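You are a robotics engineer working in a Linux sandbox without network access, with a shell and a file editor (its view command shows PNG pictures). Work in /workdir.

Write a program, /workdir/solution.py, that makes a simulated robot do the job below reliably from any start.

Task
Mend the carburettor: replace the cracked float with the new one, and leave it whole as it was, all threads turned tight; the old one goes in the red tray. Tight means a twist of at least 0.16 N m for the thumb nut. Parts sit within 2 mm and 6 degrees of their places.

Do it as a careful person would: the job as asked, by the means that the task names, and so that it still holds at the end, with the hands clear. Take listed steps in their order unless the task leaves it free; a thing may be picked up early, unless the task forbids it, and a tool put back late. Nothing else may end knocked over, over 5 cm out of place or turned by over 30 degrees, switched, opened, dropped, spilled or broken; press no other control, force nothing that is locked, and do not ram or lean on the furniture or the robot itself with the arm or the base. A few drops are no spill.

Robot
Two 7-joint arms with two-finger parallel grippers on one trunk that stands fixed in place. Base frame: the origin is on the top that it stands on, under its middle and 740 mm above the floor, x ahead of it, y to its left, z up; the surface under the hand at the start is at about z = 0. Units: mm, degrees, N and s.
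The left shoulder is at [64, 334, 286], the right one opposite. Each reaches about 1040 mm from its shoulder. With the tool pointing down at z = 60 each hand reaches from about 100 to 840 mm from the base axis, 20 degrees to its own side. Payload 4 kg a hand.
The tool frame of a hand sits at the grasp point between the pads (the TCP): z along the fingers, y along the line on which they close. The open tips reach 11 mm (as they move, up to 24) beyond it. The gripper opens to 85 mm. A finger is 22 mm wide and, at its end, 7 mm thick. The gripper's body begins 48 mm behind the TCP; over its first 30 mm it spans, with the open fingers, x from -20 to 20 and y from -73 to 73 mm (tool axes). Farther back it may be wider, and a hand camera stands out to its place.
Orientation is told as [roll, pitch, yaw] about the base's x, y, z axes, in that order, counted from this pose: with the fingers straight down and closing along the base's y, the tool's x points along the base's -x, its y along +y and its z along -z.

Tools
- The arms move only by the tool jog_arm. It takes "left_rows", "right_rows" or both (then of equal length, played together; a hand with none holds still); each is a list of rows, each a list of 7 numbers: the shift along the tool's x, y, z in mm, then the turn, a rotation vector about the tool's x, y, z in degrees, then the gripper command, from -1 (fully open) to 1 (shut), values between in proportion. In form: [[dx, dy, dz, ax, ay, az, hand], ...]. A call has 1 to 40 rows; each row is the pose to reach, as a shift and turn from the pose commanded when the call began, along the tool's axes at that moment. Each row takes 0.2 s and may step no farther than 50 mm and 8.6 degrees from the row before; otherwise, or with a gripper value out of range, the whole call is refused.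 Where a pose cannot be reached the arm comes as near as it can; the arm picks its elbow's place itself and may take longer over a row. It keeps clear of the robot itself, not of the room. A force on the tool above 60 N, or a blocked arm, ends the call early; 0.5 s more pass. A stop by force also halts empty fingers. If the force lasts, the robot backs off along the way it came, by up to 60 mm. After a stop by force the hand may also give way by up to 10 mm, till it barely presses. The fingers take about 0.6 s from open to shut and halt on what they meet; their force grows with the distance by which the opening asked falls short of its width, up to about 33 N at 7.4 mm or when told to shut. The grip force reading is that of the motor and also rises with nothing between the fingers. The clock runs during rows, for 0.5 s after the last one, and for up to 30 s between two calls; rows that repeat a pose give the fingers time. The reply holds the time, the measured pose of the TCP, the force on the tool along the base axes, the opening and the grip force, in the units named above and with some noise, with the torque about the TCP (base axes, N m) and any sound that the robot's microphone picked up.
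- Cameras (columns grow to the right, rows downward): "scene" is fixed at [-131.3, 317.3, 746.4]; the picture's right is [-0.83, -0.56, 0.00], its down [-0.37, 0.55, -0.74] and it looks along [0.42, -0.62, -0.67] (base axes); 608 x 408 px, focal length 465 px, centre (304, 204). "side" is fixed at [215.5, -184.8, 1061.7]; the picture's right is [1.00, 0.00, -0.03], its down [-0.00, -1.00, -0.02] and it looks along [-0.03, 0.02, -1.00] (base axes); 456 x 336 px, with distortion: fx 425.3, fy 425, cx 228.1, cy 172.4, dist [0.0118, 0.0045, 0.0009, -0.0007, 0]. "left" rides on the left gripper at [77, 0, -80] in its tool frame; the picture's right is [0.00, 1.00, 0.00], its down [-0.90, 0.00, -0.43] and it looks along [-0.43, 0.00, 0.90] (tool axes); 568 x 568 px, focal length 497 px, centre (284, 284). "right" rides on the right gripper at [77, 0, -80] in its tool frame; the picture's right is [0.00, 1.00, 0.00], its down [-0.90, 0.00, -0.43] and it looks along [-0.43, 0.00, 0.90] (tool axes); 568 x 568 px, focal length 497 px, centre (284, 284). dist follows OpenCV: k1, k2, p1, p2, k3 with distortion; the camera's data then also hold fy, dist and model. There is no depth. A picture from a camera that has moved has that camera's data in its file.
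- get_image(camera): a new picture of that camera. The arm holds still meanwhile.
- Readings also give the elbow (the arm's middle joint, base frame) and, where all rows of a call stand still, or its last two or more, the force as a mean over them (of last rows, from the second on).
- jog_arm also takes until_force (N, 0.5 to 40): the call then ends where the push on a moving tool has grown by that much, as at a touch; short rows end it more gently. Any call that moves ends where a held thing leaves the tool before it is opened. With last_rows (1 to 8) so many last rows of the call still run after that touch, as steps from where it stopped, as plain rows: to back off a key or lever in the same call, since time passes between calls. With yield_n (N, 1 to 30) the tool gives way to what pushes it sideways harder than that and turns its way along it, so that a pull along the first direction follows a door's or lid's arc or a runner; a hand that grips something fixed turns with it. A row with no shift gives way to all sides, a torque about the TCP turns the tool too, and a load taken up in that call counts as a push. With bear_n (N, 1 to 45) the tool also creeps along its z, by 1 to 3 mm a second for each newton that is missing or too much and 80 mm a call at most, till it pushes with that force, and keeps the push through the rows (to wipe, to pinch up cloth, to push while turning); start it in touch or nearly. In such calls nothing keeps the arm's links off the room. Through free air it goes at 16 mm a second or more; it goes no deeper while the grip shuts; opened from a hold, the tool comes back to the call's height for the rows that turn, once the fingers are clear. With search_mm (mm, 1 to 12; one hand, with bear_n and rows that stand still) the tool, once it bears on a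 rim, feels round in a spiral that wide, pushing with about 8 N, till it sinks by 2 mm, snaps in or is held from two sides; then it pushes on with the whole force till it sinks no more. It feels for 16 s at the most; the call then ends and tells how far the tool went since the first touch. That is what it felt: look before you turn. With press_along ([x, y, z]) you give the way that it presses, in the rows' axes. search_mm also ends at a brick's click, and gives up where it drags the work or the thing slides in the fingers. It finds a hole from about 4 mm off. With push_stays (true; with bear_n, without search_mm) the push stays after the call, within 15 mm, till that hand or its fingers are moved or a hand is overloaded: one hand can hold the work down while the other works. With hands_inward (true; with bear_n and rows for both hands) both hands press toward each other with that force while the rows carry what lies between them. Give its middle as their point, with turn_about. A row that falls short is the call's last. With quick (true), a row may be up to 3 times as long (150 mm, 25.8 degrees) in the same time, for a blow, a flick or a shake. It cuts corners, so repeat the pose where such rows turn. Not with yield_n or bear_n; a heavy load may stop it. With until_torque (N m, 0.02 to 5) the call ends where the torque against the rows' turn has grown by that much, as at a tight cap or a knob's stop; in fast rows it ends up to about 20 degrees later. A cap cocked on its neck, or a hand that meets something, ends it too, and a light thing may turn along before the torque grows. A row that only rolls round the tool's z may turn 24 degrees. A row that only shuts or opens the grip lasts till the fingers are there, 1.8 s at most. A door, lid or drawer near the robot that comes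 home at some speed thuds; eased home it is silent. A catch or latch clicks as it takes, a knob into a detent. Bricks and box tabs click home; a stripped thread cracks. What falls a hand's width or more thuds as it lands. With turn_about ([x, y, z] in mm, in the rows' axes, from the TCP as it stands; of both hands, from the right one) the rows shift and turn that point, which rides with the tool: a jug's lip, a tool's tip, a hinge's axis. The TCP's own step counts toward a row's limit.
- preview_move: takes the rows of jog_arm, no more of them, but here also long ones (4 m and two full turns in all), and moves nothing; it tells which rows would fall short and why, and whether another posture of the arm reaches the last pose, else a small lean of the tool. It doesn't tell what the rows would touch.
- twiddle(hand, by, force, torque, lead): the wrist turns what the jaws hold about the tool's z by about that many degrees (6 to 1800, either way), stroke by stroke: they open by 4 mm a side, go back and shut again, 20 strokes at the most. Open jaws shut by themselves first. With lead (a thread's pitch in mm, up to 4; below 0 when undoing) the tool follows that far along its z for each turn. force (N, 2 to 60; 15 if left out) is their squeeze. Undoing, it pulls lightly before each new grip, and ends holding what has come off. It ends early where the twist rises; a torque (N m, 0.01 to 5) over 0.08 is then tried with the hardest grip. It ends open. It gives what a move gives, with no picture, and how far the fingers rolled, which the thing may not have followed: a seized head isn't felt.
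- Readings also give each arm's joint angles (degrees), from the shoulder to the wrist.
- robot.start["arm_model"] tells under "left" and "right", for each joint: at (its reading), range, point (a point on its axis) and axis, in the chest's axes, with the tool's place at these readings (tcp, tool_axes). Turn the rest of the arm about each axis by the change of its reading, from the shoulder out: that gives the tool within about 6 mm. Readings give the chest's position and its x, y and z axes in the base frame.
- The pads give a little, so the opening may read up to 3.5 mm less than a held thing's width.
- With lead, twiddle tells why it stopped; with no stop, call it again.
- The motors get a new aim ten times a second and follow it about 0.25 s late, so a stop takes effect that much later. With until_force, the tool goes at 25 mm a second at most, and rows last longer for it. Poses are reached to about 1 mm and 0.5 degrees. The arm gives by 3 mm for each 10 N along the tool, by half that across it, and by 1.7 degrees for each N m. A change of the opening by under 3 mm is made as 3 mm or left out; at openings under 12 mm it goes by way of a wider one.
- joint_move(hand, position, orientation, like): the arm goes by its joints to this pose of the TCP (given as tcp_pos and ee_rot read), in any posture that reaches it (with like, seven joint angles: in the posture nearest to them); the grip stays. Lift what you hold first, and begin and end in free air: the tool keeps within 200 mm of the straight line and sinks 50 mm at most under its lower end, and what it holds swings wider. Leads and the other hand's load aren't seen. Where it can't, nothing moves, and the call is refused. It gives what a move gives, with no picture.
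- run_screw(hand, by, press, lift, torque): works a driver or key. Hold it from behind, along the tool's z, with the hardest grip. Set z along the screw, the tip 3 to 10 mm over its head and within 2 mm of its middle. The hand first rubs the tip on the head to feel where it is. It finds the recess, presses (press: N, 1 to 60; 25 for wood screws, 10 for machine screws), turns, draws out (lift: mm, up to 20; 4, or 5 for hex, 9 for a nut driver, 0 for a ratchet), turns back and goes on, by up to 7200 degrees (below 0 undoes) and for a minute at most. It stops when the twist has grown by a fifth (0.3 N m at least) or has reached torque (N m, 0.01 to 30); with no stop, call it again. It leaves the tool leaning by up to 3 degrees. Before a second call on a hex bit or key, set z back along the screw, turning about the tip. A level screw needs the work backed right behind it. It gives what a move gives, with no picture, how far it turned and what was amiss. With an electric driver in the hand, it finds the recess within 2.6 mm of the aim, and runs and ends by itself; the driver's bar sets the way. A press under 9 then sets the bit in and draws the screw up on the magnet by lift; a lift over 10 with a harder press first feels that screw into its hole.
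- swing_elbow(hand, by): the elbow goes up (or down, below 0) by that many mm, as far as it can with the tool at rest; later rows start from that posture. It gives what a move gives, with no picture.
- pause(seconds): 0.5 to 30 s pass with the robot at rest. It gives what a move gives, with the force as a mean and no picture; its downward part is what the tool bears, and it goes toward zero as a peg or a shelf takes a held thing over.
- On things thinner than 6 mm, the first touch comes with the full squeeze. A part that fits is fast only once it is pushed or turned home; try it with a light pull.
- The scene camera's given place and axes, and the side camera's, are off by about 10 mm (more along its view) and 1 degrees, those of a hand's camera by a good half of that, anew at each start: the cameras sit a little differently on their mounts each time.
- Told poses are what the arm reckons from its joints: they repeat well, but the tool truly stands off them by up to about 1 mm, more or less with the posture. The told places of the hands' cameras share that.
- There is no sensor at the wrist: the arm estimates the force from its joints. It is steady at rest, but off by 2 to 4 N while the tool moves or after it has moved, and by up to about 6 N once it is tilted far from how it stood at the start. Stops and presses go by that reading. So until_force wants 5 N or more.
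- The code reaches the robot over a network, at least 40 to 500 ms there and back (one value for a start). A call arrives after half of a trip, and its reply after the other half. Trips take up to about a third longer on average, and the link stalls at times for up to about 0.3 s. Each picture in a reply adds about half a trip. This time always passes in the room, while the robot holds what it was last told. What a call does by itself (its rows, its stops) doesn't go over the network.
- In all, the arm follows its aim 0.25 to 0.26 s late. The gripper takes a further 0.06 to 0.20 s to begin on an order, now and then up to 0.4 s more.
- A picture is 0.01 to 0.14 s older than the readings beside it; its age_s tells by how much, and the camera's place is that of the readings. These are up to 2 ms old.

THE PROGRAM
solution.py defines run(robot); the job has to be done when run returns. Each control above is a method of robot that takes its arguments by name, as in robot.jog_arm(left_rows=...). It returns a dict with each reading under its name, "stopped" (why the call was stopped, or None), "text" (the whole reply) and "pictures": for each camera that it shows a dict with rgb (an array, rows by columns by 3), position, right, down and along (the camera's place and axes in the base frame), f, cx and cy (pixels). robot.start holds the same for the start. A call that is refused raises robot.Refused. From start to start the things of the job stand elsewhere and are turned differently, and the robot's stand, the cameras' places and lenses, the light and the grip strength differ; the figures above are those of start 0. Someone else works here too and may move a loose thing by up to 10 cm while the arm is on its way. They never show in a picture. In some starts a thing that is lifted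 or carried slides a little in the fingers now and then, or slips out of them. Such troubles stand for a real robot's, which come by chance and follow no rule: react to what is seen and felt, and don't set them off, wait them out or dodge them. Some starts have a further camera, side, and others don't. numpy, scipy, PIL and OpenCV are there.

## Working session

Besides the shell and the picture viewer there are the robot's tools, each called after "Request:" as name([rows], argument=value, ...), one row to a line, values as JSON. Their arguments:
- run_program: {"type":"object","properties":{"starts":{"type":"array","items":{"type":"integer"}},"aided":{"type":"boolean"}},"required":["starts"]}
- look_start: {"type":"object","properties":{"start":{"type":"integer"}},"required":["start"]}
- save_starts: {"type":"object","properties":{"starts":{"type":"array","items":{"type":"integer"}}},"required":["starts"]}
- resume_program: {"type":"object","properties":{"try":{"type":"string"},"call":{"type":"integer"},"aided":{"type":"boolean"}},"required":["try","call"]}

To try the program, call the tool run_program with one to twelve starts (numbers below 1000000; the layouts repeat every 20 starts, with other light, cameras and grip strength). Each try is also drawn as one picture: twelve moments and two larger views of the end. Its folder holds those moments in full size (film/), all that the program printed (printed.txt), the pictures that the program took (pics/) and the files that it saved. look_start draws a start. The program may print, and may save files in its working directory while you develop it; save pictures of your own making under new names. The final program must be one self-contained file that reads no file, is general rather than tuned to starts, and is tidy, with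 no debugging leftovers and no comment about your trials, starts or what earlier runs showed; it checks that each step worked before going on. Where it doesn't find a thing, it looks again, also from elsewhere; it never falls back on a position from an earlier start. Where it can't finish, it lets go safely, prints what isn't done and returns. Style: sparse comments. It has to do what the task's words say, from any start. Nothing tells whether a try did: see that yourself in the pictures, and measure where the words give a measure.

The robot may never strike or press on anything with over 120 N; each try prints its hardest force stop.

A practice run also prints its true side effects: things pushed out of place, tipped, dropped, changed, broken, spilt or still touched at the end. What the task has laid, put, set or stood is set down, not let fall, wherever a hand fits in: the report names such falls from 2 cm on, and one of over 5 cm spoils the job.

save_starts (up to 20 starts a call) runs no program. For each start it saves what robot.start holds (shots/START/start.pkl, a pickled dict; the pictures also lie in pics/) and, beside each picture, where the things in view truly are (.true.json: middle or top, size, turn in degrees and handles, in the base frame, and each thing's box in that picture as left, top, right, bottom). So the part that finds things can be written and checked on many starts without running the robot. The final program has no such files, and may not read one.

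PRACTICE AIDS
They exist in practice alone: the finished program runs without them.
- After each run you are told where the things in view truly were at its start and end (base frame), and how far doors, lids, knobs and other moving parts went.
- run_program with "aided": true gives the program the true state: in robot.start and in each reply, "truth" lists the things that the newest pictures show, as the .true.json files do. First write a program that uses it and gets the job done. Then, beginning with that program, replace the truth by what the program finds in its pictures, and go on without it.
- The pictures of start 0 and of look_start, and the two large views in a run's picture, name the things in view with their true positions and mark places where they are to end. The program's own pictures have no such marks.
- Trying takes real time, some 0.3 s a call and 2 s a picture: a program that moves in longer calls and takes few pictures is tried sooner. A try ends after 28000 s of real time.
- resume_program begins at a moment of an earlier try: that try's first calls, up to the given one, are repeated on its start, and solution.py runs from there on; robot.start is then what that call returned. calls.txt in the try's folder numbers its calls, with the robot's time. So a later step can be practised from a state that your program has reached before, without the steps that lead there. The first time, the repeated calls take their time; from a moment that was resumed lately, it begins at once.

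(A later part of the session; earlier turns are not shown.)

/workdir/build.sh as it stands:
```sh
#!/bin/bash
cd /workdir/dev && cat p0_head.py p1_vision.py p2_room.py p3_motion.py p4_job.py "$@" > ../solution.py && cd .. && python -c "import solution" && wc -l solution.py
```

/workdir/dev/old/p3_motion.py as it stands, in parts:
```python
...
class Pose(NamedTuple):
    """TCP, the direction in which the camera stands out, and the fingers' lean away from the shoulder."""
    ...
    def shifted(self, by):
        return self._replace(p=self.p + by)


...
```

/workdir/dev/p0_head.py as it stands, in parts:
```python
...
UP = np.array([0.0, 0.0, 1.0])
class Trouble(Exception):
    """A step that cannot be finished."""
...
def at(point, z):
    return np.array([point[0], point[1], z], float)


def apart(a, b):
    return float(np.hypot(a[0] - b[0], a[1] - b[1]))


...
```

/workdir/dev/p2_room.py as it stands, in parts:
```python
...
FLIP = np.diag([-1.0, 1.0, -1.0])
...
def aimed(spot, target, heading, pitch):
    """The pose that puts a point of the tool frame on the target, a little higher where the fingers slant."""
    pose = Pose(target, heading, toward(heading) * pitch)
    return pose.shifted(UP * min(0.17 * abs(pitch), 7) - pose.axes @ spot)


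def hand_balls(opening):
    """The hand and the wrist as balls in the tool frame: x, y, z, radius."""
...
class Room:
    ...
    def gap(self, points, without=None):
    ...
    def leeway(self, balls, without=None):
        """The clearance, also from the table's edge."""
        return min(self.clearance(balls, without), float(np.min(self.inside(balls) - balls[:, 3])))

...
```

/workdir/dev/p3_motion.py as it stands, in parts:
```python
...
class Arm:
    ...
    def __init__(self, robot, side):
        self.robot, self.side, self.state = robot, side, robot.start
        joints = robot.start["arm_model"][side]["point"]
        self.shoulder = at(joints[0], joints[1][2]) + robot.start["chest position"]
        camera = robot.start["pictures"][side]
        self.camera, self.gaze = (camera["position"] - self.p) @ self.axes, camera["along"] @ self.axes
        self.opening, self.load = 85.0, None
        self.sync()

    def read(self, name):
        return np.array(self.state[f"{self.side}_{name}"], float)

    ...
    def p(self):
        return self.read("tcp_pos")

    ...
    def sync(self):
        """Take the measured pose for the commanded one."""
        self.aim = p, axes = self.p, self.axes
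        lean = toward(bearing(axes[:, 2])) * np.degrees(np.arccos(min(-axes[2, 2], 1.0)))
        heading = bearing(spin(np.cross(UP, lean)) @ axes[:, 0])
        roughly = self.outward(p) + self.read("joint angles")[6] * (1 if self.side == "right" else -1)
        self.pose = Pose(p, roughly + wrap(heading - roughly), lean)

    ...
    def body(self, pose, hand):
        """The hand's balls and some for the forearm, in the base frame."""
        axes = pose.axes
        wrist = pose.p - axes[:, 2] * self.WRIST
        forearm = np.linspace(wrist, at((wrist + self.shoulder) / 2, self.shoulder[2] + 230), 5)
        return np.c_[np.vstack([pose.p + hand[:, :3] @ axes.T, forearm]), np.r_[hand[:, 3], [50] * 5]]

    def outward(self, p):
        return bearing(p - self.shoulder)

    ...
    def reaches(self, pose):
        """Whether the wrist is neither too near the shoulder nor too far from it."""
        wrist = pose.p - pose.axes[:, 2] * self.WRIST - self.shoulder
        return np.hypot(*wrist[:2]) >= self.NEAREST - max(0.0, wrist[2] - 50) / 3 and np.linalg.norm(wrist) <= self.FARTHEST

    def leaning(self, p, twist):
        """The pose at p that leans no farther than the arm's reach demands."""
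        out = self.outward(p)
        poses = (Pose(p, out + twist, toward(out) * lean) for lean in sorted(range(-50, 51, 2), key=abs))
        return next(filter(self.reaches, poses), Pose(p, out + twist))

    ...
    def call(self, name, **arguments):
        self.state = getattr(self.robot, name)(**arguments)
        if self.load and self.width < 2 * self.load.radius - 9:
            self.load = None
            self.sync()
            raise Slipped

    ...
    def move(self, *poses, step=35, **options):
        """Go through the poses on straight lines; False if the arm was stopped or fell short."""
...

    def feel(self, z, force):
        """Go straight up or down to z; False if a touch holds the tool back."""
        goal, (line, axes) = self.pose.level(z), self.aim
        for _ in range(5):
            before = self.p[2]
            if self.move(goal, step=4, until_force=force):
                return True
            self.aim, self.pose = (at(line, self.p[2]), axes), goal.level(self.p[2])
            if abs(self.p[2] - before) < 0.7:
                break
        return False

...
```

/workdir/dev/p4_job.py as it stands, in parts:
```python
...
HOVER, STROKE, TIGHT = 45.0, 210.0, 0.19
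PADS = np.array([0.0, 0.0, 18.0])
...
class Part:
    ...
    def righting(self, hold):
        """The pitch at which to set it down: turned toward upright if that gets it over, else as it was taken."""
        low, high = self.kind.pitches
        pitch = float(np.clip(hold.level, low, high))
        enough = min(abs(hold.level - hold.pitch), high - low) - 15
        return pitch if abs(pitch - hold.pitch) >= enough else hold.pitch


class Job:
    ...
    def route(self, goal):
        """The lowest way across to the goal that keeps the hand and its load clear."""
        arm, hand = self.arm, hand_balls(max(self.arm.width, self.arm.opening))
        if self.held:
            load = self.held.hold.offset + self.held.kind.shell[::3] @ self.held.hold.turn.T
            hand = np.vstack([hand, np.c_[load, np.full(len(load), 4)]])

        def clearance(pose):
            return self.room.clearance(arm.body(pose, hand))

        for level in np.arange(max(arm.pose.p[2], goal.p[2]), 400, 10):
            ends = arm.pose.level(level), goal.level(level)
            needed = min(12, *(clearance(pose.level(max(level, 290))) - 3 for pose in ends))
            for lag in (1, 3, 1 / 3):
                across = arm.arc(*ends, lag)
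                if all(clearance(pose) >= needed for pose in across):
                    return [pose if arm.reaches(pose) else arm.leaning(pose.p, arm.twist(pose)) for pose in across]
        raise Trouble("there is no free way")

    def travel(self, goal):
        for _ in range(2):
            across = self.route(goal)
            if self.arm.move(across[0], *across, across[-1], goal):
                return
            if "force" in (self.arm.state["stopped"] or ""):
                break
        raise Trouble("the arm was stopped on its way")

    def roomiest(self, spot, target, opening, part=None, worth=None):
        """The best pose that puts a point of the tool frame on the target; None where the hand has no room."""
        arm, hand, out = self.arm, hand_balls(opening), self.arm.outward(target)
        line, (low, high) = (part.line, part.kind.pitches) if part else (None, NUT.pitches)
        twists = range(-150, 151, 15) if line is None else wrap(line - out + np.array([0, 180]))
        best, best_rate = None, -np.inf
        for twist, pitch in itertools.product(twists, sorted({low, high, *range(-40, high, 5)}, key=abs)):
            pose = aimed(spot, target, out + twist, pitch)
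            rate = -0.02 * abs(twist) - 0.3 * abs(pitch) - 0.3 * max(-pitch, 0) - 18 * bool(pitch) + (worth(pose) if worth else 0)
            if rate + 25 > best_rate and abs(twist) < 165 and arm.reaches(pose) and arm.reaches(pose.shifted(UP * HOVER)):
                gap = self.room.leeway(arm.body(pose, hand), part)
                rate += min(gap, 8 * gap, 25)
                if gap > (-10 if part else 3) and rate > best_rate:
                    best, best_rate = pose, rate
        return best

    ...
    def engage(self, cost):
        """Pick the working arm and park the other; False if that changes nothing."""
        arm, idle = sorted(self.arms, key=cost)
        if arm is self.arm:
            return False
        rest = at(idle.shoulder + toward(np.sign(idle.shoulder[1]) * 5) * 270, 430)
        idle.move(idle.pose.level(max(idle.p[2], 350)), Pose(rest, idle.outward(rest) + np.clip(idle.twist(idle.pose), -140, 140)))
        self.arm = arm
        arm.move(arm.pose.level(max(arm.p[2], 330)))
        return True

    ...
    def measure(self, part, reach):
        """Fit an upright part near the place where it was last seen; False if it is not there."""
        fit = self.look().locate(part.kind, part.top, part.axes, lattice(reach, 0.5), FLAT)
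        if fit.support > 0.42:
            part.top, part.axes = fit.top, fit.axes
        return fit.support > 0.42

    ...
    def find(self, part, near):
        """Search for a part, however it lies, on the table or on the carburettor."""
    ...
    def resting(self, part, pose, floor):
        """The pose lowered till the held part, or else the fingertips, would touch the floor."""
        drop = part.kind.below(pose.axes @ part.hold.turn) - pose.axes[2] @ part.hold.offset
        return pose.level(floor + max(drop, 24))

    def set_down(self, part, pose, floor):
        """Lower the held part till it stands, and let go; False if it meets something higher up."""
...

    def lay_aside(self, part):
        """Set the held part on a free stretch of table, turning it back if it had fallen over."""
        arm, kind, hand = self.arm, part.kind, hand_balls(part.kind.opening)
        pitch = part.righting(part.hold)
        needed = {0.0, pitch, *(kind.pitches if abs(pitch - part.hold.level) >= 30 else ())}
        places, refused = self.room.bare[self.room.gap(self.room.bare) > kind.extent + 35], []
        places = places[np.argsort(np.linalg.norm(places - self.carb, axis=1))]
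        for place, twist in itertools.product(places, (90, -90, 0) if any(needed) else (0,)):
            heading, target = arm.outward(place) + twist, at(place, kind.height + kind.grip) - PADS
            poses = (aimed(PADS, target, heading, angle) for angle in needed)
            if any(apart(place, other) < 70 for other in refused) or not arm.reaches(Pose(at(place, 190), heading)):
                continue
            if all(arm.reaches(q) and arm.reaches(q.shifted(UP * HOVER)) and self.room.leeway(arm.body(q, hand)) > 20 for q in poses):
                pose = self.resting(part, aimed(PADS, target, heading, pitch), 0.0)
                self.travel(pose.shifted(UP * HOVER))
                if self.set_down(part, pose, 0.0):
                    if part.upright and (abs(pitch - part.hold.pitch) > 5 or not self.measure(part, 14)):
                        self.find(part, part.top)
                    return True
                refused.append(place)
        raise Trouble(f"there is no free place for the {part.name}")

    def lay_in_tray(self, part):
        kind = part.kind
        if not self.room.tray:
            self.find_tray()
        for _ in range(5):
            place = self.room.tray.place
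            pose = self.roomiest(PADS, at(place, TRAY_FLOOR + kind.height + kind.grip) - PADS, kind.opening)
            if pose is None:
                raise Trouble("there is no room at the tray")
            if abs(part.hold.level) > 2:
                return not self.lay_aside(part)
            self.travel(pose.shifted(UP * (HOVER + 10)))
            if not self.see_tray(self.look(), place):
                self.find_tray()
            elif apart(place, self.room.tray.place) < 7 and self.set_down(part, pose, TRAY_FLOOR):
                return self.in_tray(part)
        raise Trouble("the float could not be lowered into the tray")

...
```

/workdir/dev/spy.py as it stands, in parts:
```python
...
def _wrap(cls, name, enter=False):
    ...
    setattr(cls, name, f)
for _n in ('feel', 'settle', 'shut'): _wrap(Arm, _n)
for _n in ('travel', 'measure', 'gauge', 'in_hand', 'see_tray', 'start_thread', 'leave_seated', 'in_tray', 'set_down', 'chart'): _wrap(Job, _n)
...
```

```bash
cd /workdir && python - <<'EOF'
import re
def sub(f,a,b):
    s=open(f).read(); assert s.count(a)==1,(f,a,s.count(a)); open(f,'w').write(s.replace(a,b))
M,J='dev/p3_motion.py','dev/p4_job.py'
sub(M,'''        self.robot, self.side, self.state = robot, side, robot.start
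''','''        self.robot, self.side, self.state = robot, side, robot.start
        self.sense = 1 if side == "right" else -1
''')
sub(M,'''self.read("joint angles")[6] * (1 if self.side == "right" else -1)''','''self.sense * self.read("joint angles")[6]''')
sub(M,'''    def feel(self, z, force):''','''    def straighten(self):
        """Lift the hand and take the plain posture with the elbow up, in which all joints have room."""
        self.move(self.pose.level(max(self.p[2], 370)))
        pose = self.leaning(self.p, np.clip(self.twist(self.pose), -100, 100))
        angles = Rotation.from_matrix(pose.axes @ FLIP).as_euler("xyz", degrees=True)
        like = [self.sense * self.outward(pose.p), 20, 0, 85, 0, 80, float(self.sense * self.twist(pose))]
        with suppress(self.robot.Refused):
            self.call("joint_move", hand=self.side, position=pose.p.tolist(), orientation=angles.tolist(), like=like)
            self.sync()

    def feel(self, z, force):''')
sub(J,'''        for level in np.arange(max(arm.pose.p[2], goal.p[2]), 400, 10):''','''        lowest = max(arm.pose.p[2], goal.p[2])
        for level in (lowest, *np.arange(lowest + 10, 400, 10)):''')
sub(J,'''            if "force" in (self.arm.state["stopped"] or ""):
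                break
''','''            if "force" in (self.arm.state["stopped"] or ""):
                break
            self.arm.straighten()
''')
sub(J,'''                rate += min(gap, 8 * gap, 25)''','''                rate += min(gap, 30 * (gap - 4), 25)''')
sub(J,'''        arm.move(arm.pose.level(max(arm.p[2], 330)))
''','''        arm.straighten()
''')
s=open(J).read()
a=s.index('    def lay_aside(self, part):'); b=s.index('    def lay_in_tray')
s=s[:a]+'''    def free_spots(self, part, pitches):
        """Places and headings, nearest to the carburettor first, at which the hand has room for all these pitches."""
        arm, room, kind, hand = self.arm, self.room, part.kind, hand_balls(part.kind.opening)
        places = room.bare[room.gap(room.bare) > kind.extent + 35]
        places = places[np.argsort(np.linalg.norm(places - self.carb, axis=1))]
        for place, twist in itertools.product(places, (0, 45, -45, 90, -90, 135, -135) if any(pitches) else (0,)):
            heading, target = arm.outward(place) + twist, at(place, kind.height + kind.grip) - PADS
            poses = (aimed(PADS, target, heading, pitch) for pitch in (0.0, *pitches))
            if arm.reaches(Pose(at(place, 190), heading)) and all(
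                    arm.reaches(q) and arm.reaches(q.shifted(UP * HOVER)) and room.leeway(arm.body(q, hand)) > 18 for q in poses):
                yield aimed(PADS, target, heading, pitches[0])

    def lay_aside(self, part):
        """Set the held part on a free stretch of table, turning it back if it had fallen over."""
        pitch, refused = part.righting(part.hold), []
        spots = self.free_spots(part, [pitch])
        if abs(pitch - part.hold.level) >= 30:
            next_pitch = part.kind.pitches[pitch > part.hold.level]
            spots = itertools.chain(self.free_spots(part, [pitch, next_pitch]), spots)
        for spot in spots:
            if all(apart(spot.p, other.p) > 70 for other in refused):
                pose = self.resting(part, spot, 0.0)
                self.travel(pose.shifted(UP * HOVER))
                if self.set_down(part, pose, 0.0):
                    if part.upright and (abs(pitch - part.hold.pitch) > 5 or not self.measure(part, 14)):
                        self.find(part, part.top)
                    return True
                refused.append(spot)
        raise Trouble(f"there is no free place for the {part.name}")

'''+s[b:]
open(J,'w').write(s)
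sub('dev/spy.py',"for _n in ('feel', 'settle', 'shut'): _wrap(Arm, _n)","for _n in ('feel', 'settle', 'shut', 'straighten'): _wrap(Arm, _n)")
sub('dev/spy.py',"""E {np.round(arm.read('elbow'))}\"""","""J {np.round(arm.read('joint angles')).astype(int)}\"""")
EOF
./build.sh spy.py; cat dev/x_drop.py | head -70
```

```text
1326 solution.py


import pickle, traceback
def run(robot):
    R = pickle.load(open('/workdir/dev/x_ctx.pkl', 'rb'))
    class P:
        start = {**R['start'], **robot.start}; Refused = robot.Refused
        def __getattr__(s, n): return getattr(robot, n)
    job = Job(P()); cal = R['cal']; out = []
    job.arm = arm = job.arms[cal['side'] == 'right']; job.mount, job.table, job.bare = cal['mount'], cal['table'], cal['bare']
    job.room.leaflet = Match(*cal['leaflet']); job.carb = R['carb']; job.room.posts.update(carburettor=(job.carb, 55.0, 136.0))
    arm.opening = arm.width
    rng = np.random.default_rng(R['seed']); known = {}
    def pic(cam):
        for k in range(4):
            arm.rest(); o = robot.get_image(camera=cam)
            if o['truth']: break
            print('no truth', k); arm.move(arm.pose.shifted(UP * 5)); arm.call('pause', seconds=10)
        return o['pictures'][cam], [t for t in o['truth'] if 'centre' in t]
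    def home(): job.travel(Pose(np.array([300., -520, 330]), -38))
    home(); _, T = pic('scene')
    try:
        for name in R['todo']:
            kind = {'thumb nut': NUT, 'float chamber cover': COVER, 'baffle ring': RING, 'new float': NEW_FLOAT}[name]
            c = [t for t in T if t['name'] == name]; rng.shuffle(c); pose = None
            for t in c:
                p = at(t['centre'], max(t['foot_top_z'][1] + kind.grip - 5, t['foot_top_z'][0] + (23 if kind is not COVER else 30)))
                tw = [wrap(t['yaw'] - arm.outward(p), 180)] if kind is COVER and t['tilt'] in (0, 180) else range(-120, 121, 15)
                pose = job.roomiest(p, min(kind.opening + 14, 85), (), tw)
                if pose and not pose.lean and t['foot_top_z'][0] < 3: break
                pose = None
            if not pose: continue
            arm.open_to(min(kind.opening + 14, 85)); job.travel(pose.shifted(UP * 60)); arm.move(pose, step=12); arm.open_to(0); w = arm.width
            z = rng.uniform(60, 175); a = rng.uniform(0, 360); d = at(R['spot'] + rng.normal(0, 20, 3), z)
            job.travel(Pose(d - toward(a) * 70, arm.outward(d), rng.uniform(-12, 12)))
            rows = [[*(arm.aim[1].T @ toward(a) * 30 * k), 0, 0, 0, 1.0 if k < 2 else 1 - (w + 8) / 42.5] for k in range(1, 5)]
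            arm.call('jog_arm', **{arm.side + '_rows': [[float(v) for v in r] for r in rows]}); arm.sync(); arm.open_to(kind.opening); arm.call('pause', seconds=3)
            before = T; home(); sc, T = pic('scene')
            new = [t for t in T if t['name'] == name and not any(u['name'] == name and apart(u['centre'], t['centre']) < 2 for u in before)]
            if not new: print('lost', name, round(z), w); continue
            t = new[0]; print(name, 'w', w, 'z', round(z), 'off', round(apart(t['centre'], d)), t['centre'], 'yaw', t['yaw'], 'tilt', t['tilt'], t['foot_top_z'])
            rec = dict(name=name, t=t, views=[], scene=sc)
            for h in (210, 85, 75):
                v = job.roomiest(at(t['centre'], h + (15 if kind is COVER else 0)) + at(rng.normal(0, 40 if h > 100 else 2, 2), 0), kind.opening, (), [rng.uniform(-100, 100)] if h < 100 else [0])
                if v: job.travel(v); rec['views'].append(pic(arm.side))
            out.append(rec)
    except Exception: print(traceback.format_exc()[-800:])
    pickle.dump(dict(cal=cal, recs=out), open('drops.pkl', 'wb'))
```

Request:
run_program(starts=[7,9,12,13,15,16,11,14,2,6], aided=true)

```text
start 7: the program ran to its end; ended at 1228 s after 600 calls; force stops 0; side effects: none; picture: runs/021_start7/film.png
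truly, at the start (base frame, mm): new float middle [138.0, 60.0, 9.0], turned 72.0 degrees; float chamber cover middle [270.0, -50.0, 104.0], turned -90.0 degrees; thumb nut middle [270.0, -12.0, 127.0], turned -90.0 degrees; thumb nut middle [270.0, -88.0, 127.0], turned -90.0 degrees; red tray top [211.0, -281.0, 4.0], turned -112.0 degrees; leaflet middle [530.0, -60.0, 133.0], turned -84.0 degrees; red tray middle [211.0, -281.0, 14.0], turned -112.0 degrees
truly, at the end (base frame, mm): new float middle [270.0, -50.0, 93.0], turned 22.0 degrees; float chamber cover middle [270.0, -50.0, 104.0], turned -90.0 degrees; thumb nut middle [270.0, -12.0, 127.0], turned 39.0 degrees; thumb nut middle [270.0, -88.0, 127.0], turned 27.0 degrees; cracked float middle [213.0, -281.0, 13.0], turned -24.0 degrees; red tray top [211.0, -281.0, 4.0], turned -112.0 degrees; leaflet middle [530.0, -60.0, 133.0], turned -84.0 degrees; red tray middle [211.0, -281.0, 14.0], turned -112.0 degrees
 325  667.2     . in_hand cover -> None free [ 0.2 -0.3  6.2] pitch -0.1 s0.82 flat [ 0.1 -2.5  6.2] s0.41 off [0.3 0.  2.9] true [270.0, -50.0, 163.0] yaw -87.0 tilt 0
 339  691.8       < find cover [305.1 105.1  36. ] -> None top [304.  105.2  36. ] tilt 0 line 64.20493376526001 true [305.0, 105.0, 20.0] yaw -114.0 tilt 0
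 339  691.8   < fit cover -> False 
The float is replaced and both nuts are tight.
calls 600 t 1227.9 cpu 13

start 9: the program ran to its end; ended at 1050 s after 581 calls; force stops 0; side effects: none; picture: runs/021_start9/film.png
truly, at the start (base frame, mm): new float middle [466.0, -89.0, 9.0], turned 101.0 degrees; float chamber cover middle [450.0, 20.0, 104.0], turned 0.0 degrees; thumb nut middle [412.0, 20.0, 127.0], turned 0.0 degrees; thumb nut middle [488.0, 20.0, 127.0], turned 0.0 degrees; red tray top [753.0, 56.0, 4.0], turned -37.0 degrees; leaflet middle [386.0, 252.0, 133.0], turned 15.0 degrees
truly, at the end (base frame, mm): new float middle [450.0, 21.0, 93.0], turned 81.0 degrees; float chamber cover middle [449.0, 20.0, 104.0], turned 0.0 degrees; thumb nut middle [412.0, 20.0, 127.0], turned 131.0 degrees; thumb nut middle [488.0, 20.0, 127.0], turned 151.0 degrees; cracked float middle [748.0, 54.0, 13.0], turned 44.0 degrees; red tray top [753.0, 56.0, 4.0], turned -37.0 degrees; leaflet middle [386.0, 252.0, 133.0], turned 15.0 degrees
 279  524.9     < find new float [465.2 -85.1  18. ] -> None top [ 448.2 -187.1   18. ] tilt 0 line None true [447.0, -187.0, 9.0] yaw 101.0 tilt 0
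The float is replaced and both nuts are tight.
calls 581 t 1050.0 cpu 11

start 12: the program ran to its end; ended at 936 s after 554 calls; force stops 0; side effects: none; picture: runs/021_start12/film.png
truly, at the start (base frame, mm): new float middle [236.0, -34.0, 9.0], turned 54.0 degrees; float chamber cover middle [320.0, -100.0, 104.0], turned -90.0 degrees; thumb nut middle [320.0, -62.0, 127.0], turned -90.0 degrees; thumb nut middle [320.0, -138.0, 127.0], turned -90.0 degrees; red tray top [326.0, -327.0, 4.0], turned -97.0 degrees; leaflet middle [574.0, -198.0, 133.0], turned -74.0 degrees; red tray middle [326.0, -327.0, 14.0], turned -97.0 degrees
truly, at the end (base frame, mm): new float middle [320.0, -99.0, 93.0], turned 25.0 degrees; float chamber cover middle [320.0, -100.0, 104.0], turned -90.0 degrees; thumb nut middle [320.0, -62.0, 127.0], turned 69.0 degrees; thumb nut middle [320.0, -138.0, 127.0], turned 63.0 degrees; cracked float middle [324.0, -326.0, 13.0], turned -164.0 degrees; red tray top [326.0, -327.0, 4.0], turned -97.0 degrees; leaflet middle [574.0, -198.0, 133.0], turned -74.0 degrees; red tray middle [326.0, -327.0, 14.0], turned -97.0 degrees
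The float is replaced and both nuts are tight.
calls 554 t 936.2 cpu 10

start 13: the program ran to its end; ended at 1025 s after 574 calls; force stops 0; side effects: none; picture: runs/021_start13/film.png
truly, at the start (base frame, mm): new float middle [601.0, 18.0, 9.0], turned 151.0 degrees; float chamber cover middle [450.0, 20.0, 104.0], turned 0.0 degrees; thumb nut middle [412.0, 20.0, 127.0], turned 0.0 degrees; thumb nut middle [488.0, 20.0, 127.0], turned 0.0 degrees; red tray top [738.0, -78.0, 4.0], turned 16.0 degrees; leaflet middle [395.0, 334.0, 133.0], turned -4.0 degrees
truly, at the end (base frame, mm): new float middle [451.0, 20.0, 93.0], turned 133.0 degrees; float chamber cover middle [450.0, 20.0, 104.0], turned 0.0 degrees; thumb nut middle [412.0, 20.0, 127.0], turned 149.0 degrees; thumb nut middle [488.0, 20.0, 127.0], turned 146.0 degrees; cracked float middle [737.0, -80.0, 13.0], turned 96.0 degrees; red tray top [738.0, -78.0, 4.0], turned 16.0 degrees; leaflet middle [395.0, 334.0, 133.0], turned -4.0 degrees; red tray middle [738.0, -78.0, 14.0], turned 16.0 degrees
The float is replaced and both nuts are tight.
calls 574 t 1024.9 cpu 10

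start 15: the program ran to its end; ended at 1110 s after 634 calls; force stops 0; side effects: none; picture: runs/021_start15/film.png
truly, at the start (base frame, mm): new float middle [327.0, 95.0, 9.0], turned -63.0 degrees; float chamber cover middle [270.0, -150.0, 104.0], turned -90.0 degrees; thumb nut middle [270.0, -112.0, 127.0], turned -90.0 degrees; thumb nut middle [270.0, -188.0, 127.0], turned -90.0 degrees; red tray top [364.0, -368.0, 4.0], turned -79.0 degrees; leaflet middle [567.0, -157.0, 133.0], turned -93.0 degrees; red tray middle [364.0, -368.0, 14.0], turned -79.0 degrees
truly, at the end (base frame, mm): new float middle [270.0, -149.0, 93.0], turned 125.0 degrees; float chamber cover middle [270.0, -150.0, 104.0], turned -89.0 degrees; thumb nut middle [270.0, -112.0, 127.0], turned 146.0 degrees; thumb nut middle [270.0, -188.0, 127.0], turned 63.0 degrees; cracked float middle [362.0, -363.0, 13.0], turned 174.0 degrees; red tray top [364.0, -368.0, 4.0], turned -79.0 degrees; red tray middle [364.0, -368.0, 14.0], turned -79.0 degrees; leaflet middle [567.0, -157.0, 133.0], turned -93.0 degrees
 349  589.4     ! jog_arm heard: thud | stopped in row 16 (right hand): the held thing left the tool; the commanded pose is now the measured one
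 349  589.4   x fit first nut Slipped()
 356  599.1   < find first nut [268.6 -73.4 176.2] -> None top [276.   35.6   0. ] tilt 180 line None true [276.0, 37.0, 7.0] yaw -37.0 tilt 180
 362  608.1     < find first nut [276.   35.6   0. ] -> None top [276.1  35.3   0. ] tilt 180 line None true [276.0, 37.0, 7.0] yaw -37.0 tilt 180
 376  641.1   < fit first nut -> False 
 382  653.5     < find first nut [324.2 -19.5  14.5] -> None top [324.2 -18.8  11.1] tilt 90 line 135.5770153553844 true [329.0, -23.0, 12.0] yaw -133.0 tilt 90
 399  692.7       < find first nut [185.9 -64.3  14. ] -> None top [186.2 -64.9  14. ] tilt 0 line None true [186.0, -64.0, 7.0] yaw 101.0 tilt 0
 399  692.7   < fit first nut -> False 
The float is replaced and both nuts are tight.
calls 634 t 1110.1 cpu 12

start 16: the program ran to its end; ended at 1105 s after 589 calls; force stops 0; side effects: none; picture: runs/021_start16/film.png
truly, at the start (base frame, mm): new float middle [251.0, 92.0, 9.0], turned -137.0 degrees; float chamber cover middle [270.0, -50.0, 104.0], turned -90.0 degrees; thumb nut middle [270.0, -12.0, 127.0], turned -90.0 degrees; thumb nut middle [270.0, -88.0, 127.0], turned -90.0 degrees; red tray top [252.0, -328.0, 4.0], turned -63.0 degrees; leaflet middle [579.0, -113.0, 133.0], turned -75.0 degrees; red tray middle [252.0, -328.0, 14.0], turned -63.0 degrees
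truly, at the end (base frame, mm): new float middle [271.0, -50.0, 93.0], turned -97.0 degrees; float chamber cover middle [270.0, -49.0, 104.0], turned -90.0 degrees; thumb nut middle [270.0, -12.0, 127.0], turned 36.0 degrees; thumb nut middle [270.0, -88.0, 127.0], turned 103.0 degrees; cracked float middle [251.0, -321.0, 13.0], turned 32.0 degrees; red tray top [252.0, -328.0, 4.0], turned -63.0 degrees; leaflet middle [579.0, -113.0, 133.0], turned -75.0 degrees; red tray middle [252.0, -328.0, 14.0], turned -63.0 degrees
The float is replaced and both nuts are tight.
calls 589 t 1105.1 cpu 10

start 11: the program ran to its end; ended at 1171 s after 574 calls; force stops 0; side effects: none; picture: runs/021_start11/film.png
truly, at the start (base frame, mm): new float middle [715.0, 145.0, 9.0], turned 84.0 degrees; float chamber cover middle [550.0, -20.0, 104.0], turned -180.0 degrees; thumb nut middle [588.0, -20.0, 127.0], turned -180.0 degrees; thumb nut middle [512.0, -20.0, 127.0], turned -180.0 degrees; red tray top [300.0, -113.0, 4.0], turned 161.0 degrees; red tray middle [300.0, -113.0, 14.0], turned 161.0 degrees; leaflet middle [647.0, -285.0, 133.0], turned -175.0 degrees
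truly, at the end (base frame, mm): new float middle [551.0, -20.0, 93.0], turned 98.0 degrees; float chamber cover middle [550.0, -20.0, 104.0], turned -179.0 degrees; thumb nut middle [588.0, -20.0, 127.0], turned -51.0 degrees; thumb nut middle [512.0, -20.0, 127.0], turned -139.0 degrees; cracked float middle [300.0, -110.0, 13.0], turned 89.0 degrees; red tray top [300.0, -113.0, 4.0], turned 161.0 degrees; leaflet middle [647.0, -285.0, 133.0], turned -175.0 degrees; red tray middle [300.0, -113.0, 14.0], turned 161.0 degrees
The float is replaced and both nuts are tight.
calls 574 t 1170.7 cpu 10

start 14: the program ran to its end; ended at 1104 s after 598 calls; force stops 0; side effects: none; picture: runs/021_start14/film.png
truly, at the start (base frame, mm): new float middle [774.0, -14.0, 9.0], turned 38.0 degrees; float chamber cover middle [500.0, 30.0, 104.0], turned 180.0 degrees; thumb nut middle [538.0, 30.0, 127.0], turned 180.0 degrees; thumb nut middle [462.0, 30.0, 127.0], turned 180.0 degrees; red tray top [347.0, -54.0, 4.0], turned -157.0 degrees; leaflet middle [462.0, -303.0, 133.0], turned 173.0 degrees; red tray middle [347.0, -54.0, 14.0], turned -157.0 degrees
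truly, at the end (base frame, mm): new float middle [500.0, 29.0, 93.0], turned 64.0 degrees; float chamber cover middle [501.0, 30.0, 104.0], turned 180.0 degrees; thumb nut middle [538.0, 30.0, 127.0], turned -34.0 degrees; thumb nut middle [462.0, 30.0, 127.0], turned -33.0 degrees; cracked float middle [342.0, -53.0, 13.0], turned 142.0 degrees; red tray top [347.0, -54.0, 4.0], turned -157.0 degrees; red tray middle [347.0, -54.0, 14.0], turned -157.0 degrees; leaflet middle [462.0, -303.0, 133.0], turned 173.0 degrees
 275  532.7   < fit new float -> False 
The float is replaced and both nuts are tight.
calls 598 t 1104.2 cpu 11

start 2: the program ran to its end; ended at 1212 s after 596 calls; force stops 0; side effects: none; picture: runs/021_start2/film.png
truly, at the start (base frame, mm): new float middle [321.0, 87.0, 9.0], turned -22.0 degrees; float chamber cover middle [320.0, -100.0, 104.0], turned -90.0 degrees; thumb nut middle [320.0, -62.0, 127.0], turned -90.0 degrees; thumb nut middle [320.0, -138.0, 127.0], turned -90.0 degrees; red tray top [298.0, -289.0, 4.0], turned -124.0 degrees; leaflet middle [590.0, -203.0, 133.0], turned -84.0 degrees; red tray middle [298.0, -289.0, 14.0], turned -124.0 degrees
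truly, at the end (base frame, mm): new float middle [320.0, -99.0, 93.0], turned 20.0 degrees; float chamber cover middle [320.0, -100.0, 104.0], turned -90.0 degrees; thumb nut middle [320.0, -62.0, 127.0], turned 32.0 degrees; thumb nut middle [320.0, -138.0, 127.0], turned 23.0 degrees; cracked float middle [298.0, -287.0, 13.0], turned -29.0 degrees; red tray top [298.0, -289.0, 4.0], turned -124.0 degrees; red tray middle [298.0, -289.0, 14.0], turned -124.0 degrees; leaflet middle [590.0, -203.0, 133.0], turned -84.0 degrees
 271  576.3     < find new float [322.1  81.7  18. ] -> None top [401.2  67.   18. ] tilt 0 line None true [401.0, 68.0, 9.0] yaw -21.0 tilt 0
 285  596.7     ! jog_arm stopped in row 5 (right hand): the held thing left the tool; the commanded pose is now the measured one
 285  596.7   x fit new float Slipped()
 292  607.0   < find new float [400.9  66.7 148.7] -> None top [400.5  68.5  18. ] tilt 0 line None true [400.0, 69.0, 9.0] yaw -20.0 tilt 0
The float is replaced and both nuts are tight.
calls 596 t 1212.1 cpu 12

start 6: the program ran to its end; ended at 555 s after 273 calls; force stops 0; side effects: none; picture: runs/021_start6/film.png
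truly, at the start (base frame, mm): new float middle [172.0, 201.0, 9.0], turned 154.0 degrees; float chamber cover middle [262.0, -21.0, 104.0], turned -45.0 degrees; thumb nut middle [235.0, 6.0, 127.0], turned -45.0 degrees; thumb nut middle [288.0, -48.0, 127.0], turned -45.0 degrees; red tray top [311.0, -193.0, 4.0], turned -72.0 degrees; leaflet middle [505.0, 194.0, 133.0], turned -26.0 degrees; red tray middle [311.0, -193.0, 14.0], turned -72.0 degrees
truly, at the end (base frame, mm): new float middle [119.0, 268.0, 9.0], turned 155.0 degrees; baffle ring middle [349.0, 61.0, 5.0], turned -119.0 degrees; float chamber cover middle [440.0, -89.0, 20.0], turned -152.0 degrees; thumb nut middle [379.0, -15.0, 7.0], turned -19.0 degrees; thumb nut middle [215.0, 91.0, 7.0], turned 20.0 degrees; cracked float middle [314.0, -196.0, 13.0], turned -137.0 degrees; red tray top [311.0, -193.0, 4.0], turned -72.0 degrees; leaflet middle [505.0, 194.0, 133.0], turned -26.0 degrees
 267  549.3       ! jog_arm right hand out of reach, approached as far as the arm can: row 21 (row 21: the arm would meet the other arm; short by 30.0 mm and 0.0 degrees)
 269  552.4       ! jog_arm right hand out of reach, approached as far as the arm can: row 3 (row 3: the arm would meet the other arm; short by 0.0 mm and 8.0 degrees)
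 270  553.4   x take new float Trouble('the arm was stopped on its way')
Stopped: the arm was stopped on its way. Not done: fit the new float; fit the baffle ring; fit the cover; fit the first nut; fit the second nut; tighten the first nut; tighten the second nut
 271  554.7   ! jog_arm right hand out of reach, approached as far as the arm can: row 1 (row 1: the arm would meet the other arm; short by 23.0 mm and 0.0 degrees)
calls 271 t 554.7 cpu 7
```

```bash
cd /workdir; cut -c1-250 runs/021_start6/notes.txt | sed -n '/> take new float/,$p' | tail -32; cut -c1-420 runs/021_start6/notes.txt | grep "chart\|straighten"
```

```text
 260  531.1   > take new float
 261  537.5     . travel P[172.4 202.3  71. ] h78 l0 p0 -> None at [172.4 202.1  69.7] err [-0.  -0.2 -1.3] tw 0 w 57.6 F [-0.8  0.1 -0.5] g 0.1 J [ 65  48 -23  83  21  53 -16]
 263  538.5     . measure new float 14 -> False top [172.4 202.3  18. ] yaw 0.0 s0.00 true [119.0, 268.0, 9.0] yaw 155.0 tilt 0
 263  538.5     > find new float [172.4 202.3  18. ]
 264  542.7       . travel P[201.8 260.2 218.8] h63 l0 p0 -> None at [202.  260.  217.7] err [ 0.2 -0.2 -1.1] tw -13 w 57.6 F [ 0.  -0.9 -2.3] g 0.1 J [ 68  47 -21  54  15  81 -22]
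 267  549.3       ! jog_arm right hand out of reach, approached as far as the arm can: row 21 (row 21: the arm would meet the other arm; short by 30.0 mm and 0.0 degrees)
 268  550.8       . straighten  -> None at [170.6 262.9 370.4] err [ 0.8 -0.5  0.4] tw -86 w 57.6 F [-0.5  0.5 -2.2] g 0.0 J [ 70  50 -13  20  -5 112 -86]
 269  552.4       ! jog_arm right hand out of reach, approached as far as the arm can: row 3 (row 3: the arm would meet the other arm; short by 0.0 mm and 8.0 degrees)
 270  553.4       . straighten  -> None at [170.5 263.1 370.1] err [0.2 0.  0.1] tw -85 w 57.6 F [-1.5 -0.3 -2.2] g 0.1 J [ 73  47 -10  24   0 109 -86]
 270  553.4       x travel P[169.5 262.9 122.5] h-6 l15 p-15 Trouble('the arm was stopped on its way')
 270  553.4     x find new float [172.4 202.3  18. ] Trouble('the arm was stopped on its way')
 270  553.4   x take new float Trouble('the arm was stopped on its way')
 270  553.4 x bring new float f Trouble('the arm was stopped on its way')
 270  553.4 > withdraw 
 271  554.7   ! jog_arm right hand out of reach, approached as far as the arm can: row 1 (row 1: the arm would meet the other arm; short by 23.0 mm and 0.0 degrees)
 271  554.7 < withdraw  -> None 
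   3    8.6 . straighten  -> None at [ 428.2 -168.4  370. ] err [0. 0. 0.] tw 100 w 85.2 F [ 0.   0.4 -0.1] g 0.1 J [18 12 -7 81  2 87 99]
  23   44.7 . chart M[261.8 -22.1   0. ] y135 s12.00 [5] -> None mount [-1.1  6.4 -8.8  0.1 -0.5  0.5] carb [261.8 -22.1   0. ] shift [ 8.1 -8.1  0. ] leaflet M[465.1 103.9   0. ] y244 s1.02 bare 1305 right tray M[ 313.6 -196.4    0. ] y108 s1.14 new [172.4 202.3  18. ]
 268  550.8       . straighten  -> None at [170.6 262.9 370.4] err [ 0.8 -0.5  0.4] tw -86 w 57.6 F [-0.5  0.5 -2.2] g 0.0 J [ 70  50 -13  20  -5 112 -86]
 270  553.4       . straighten  -> None at [170.5 263.1 370.1] err [0.2 0.  0.1] tw -85 w 57.6 F [-1.5 -0.3 -2.2] g 0.1 J [ 73  47 -10  24   0 109 -86]
```

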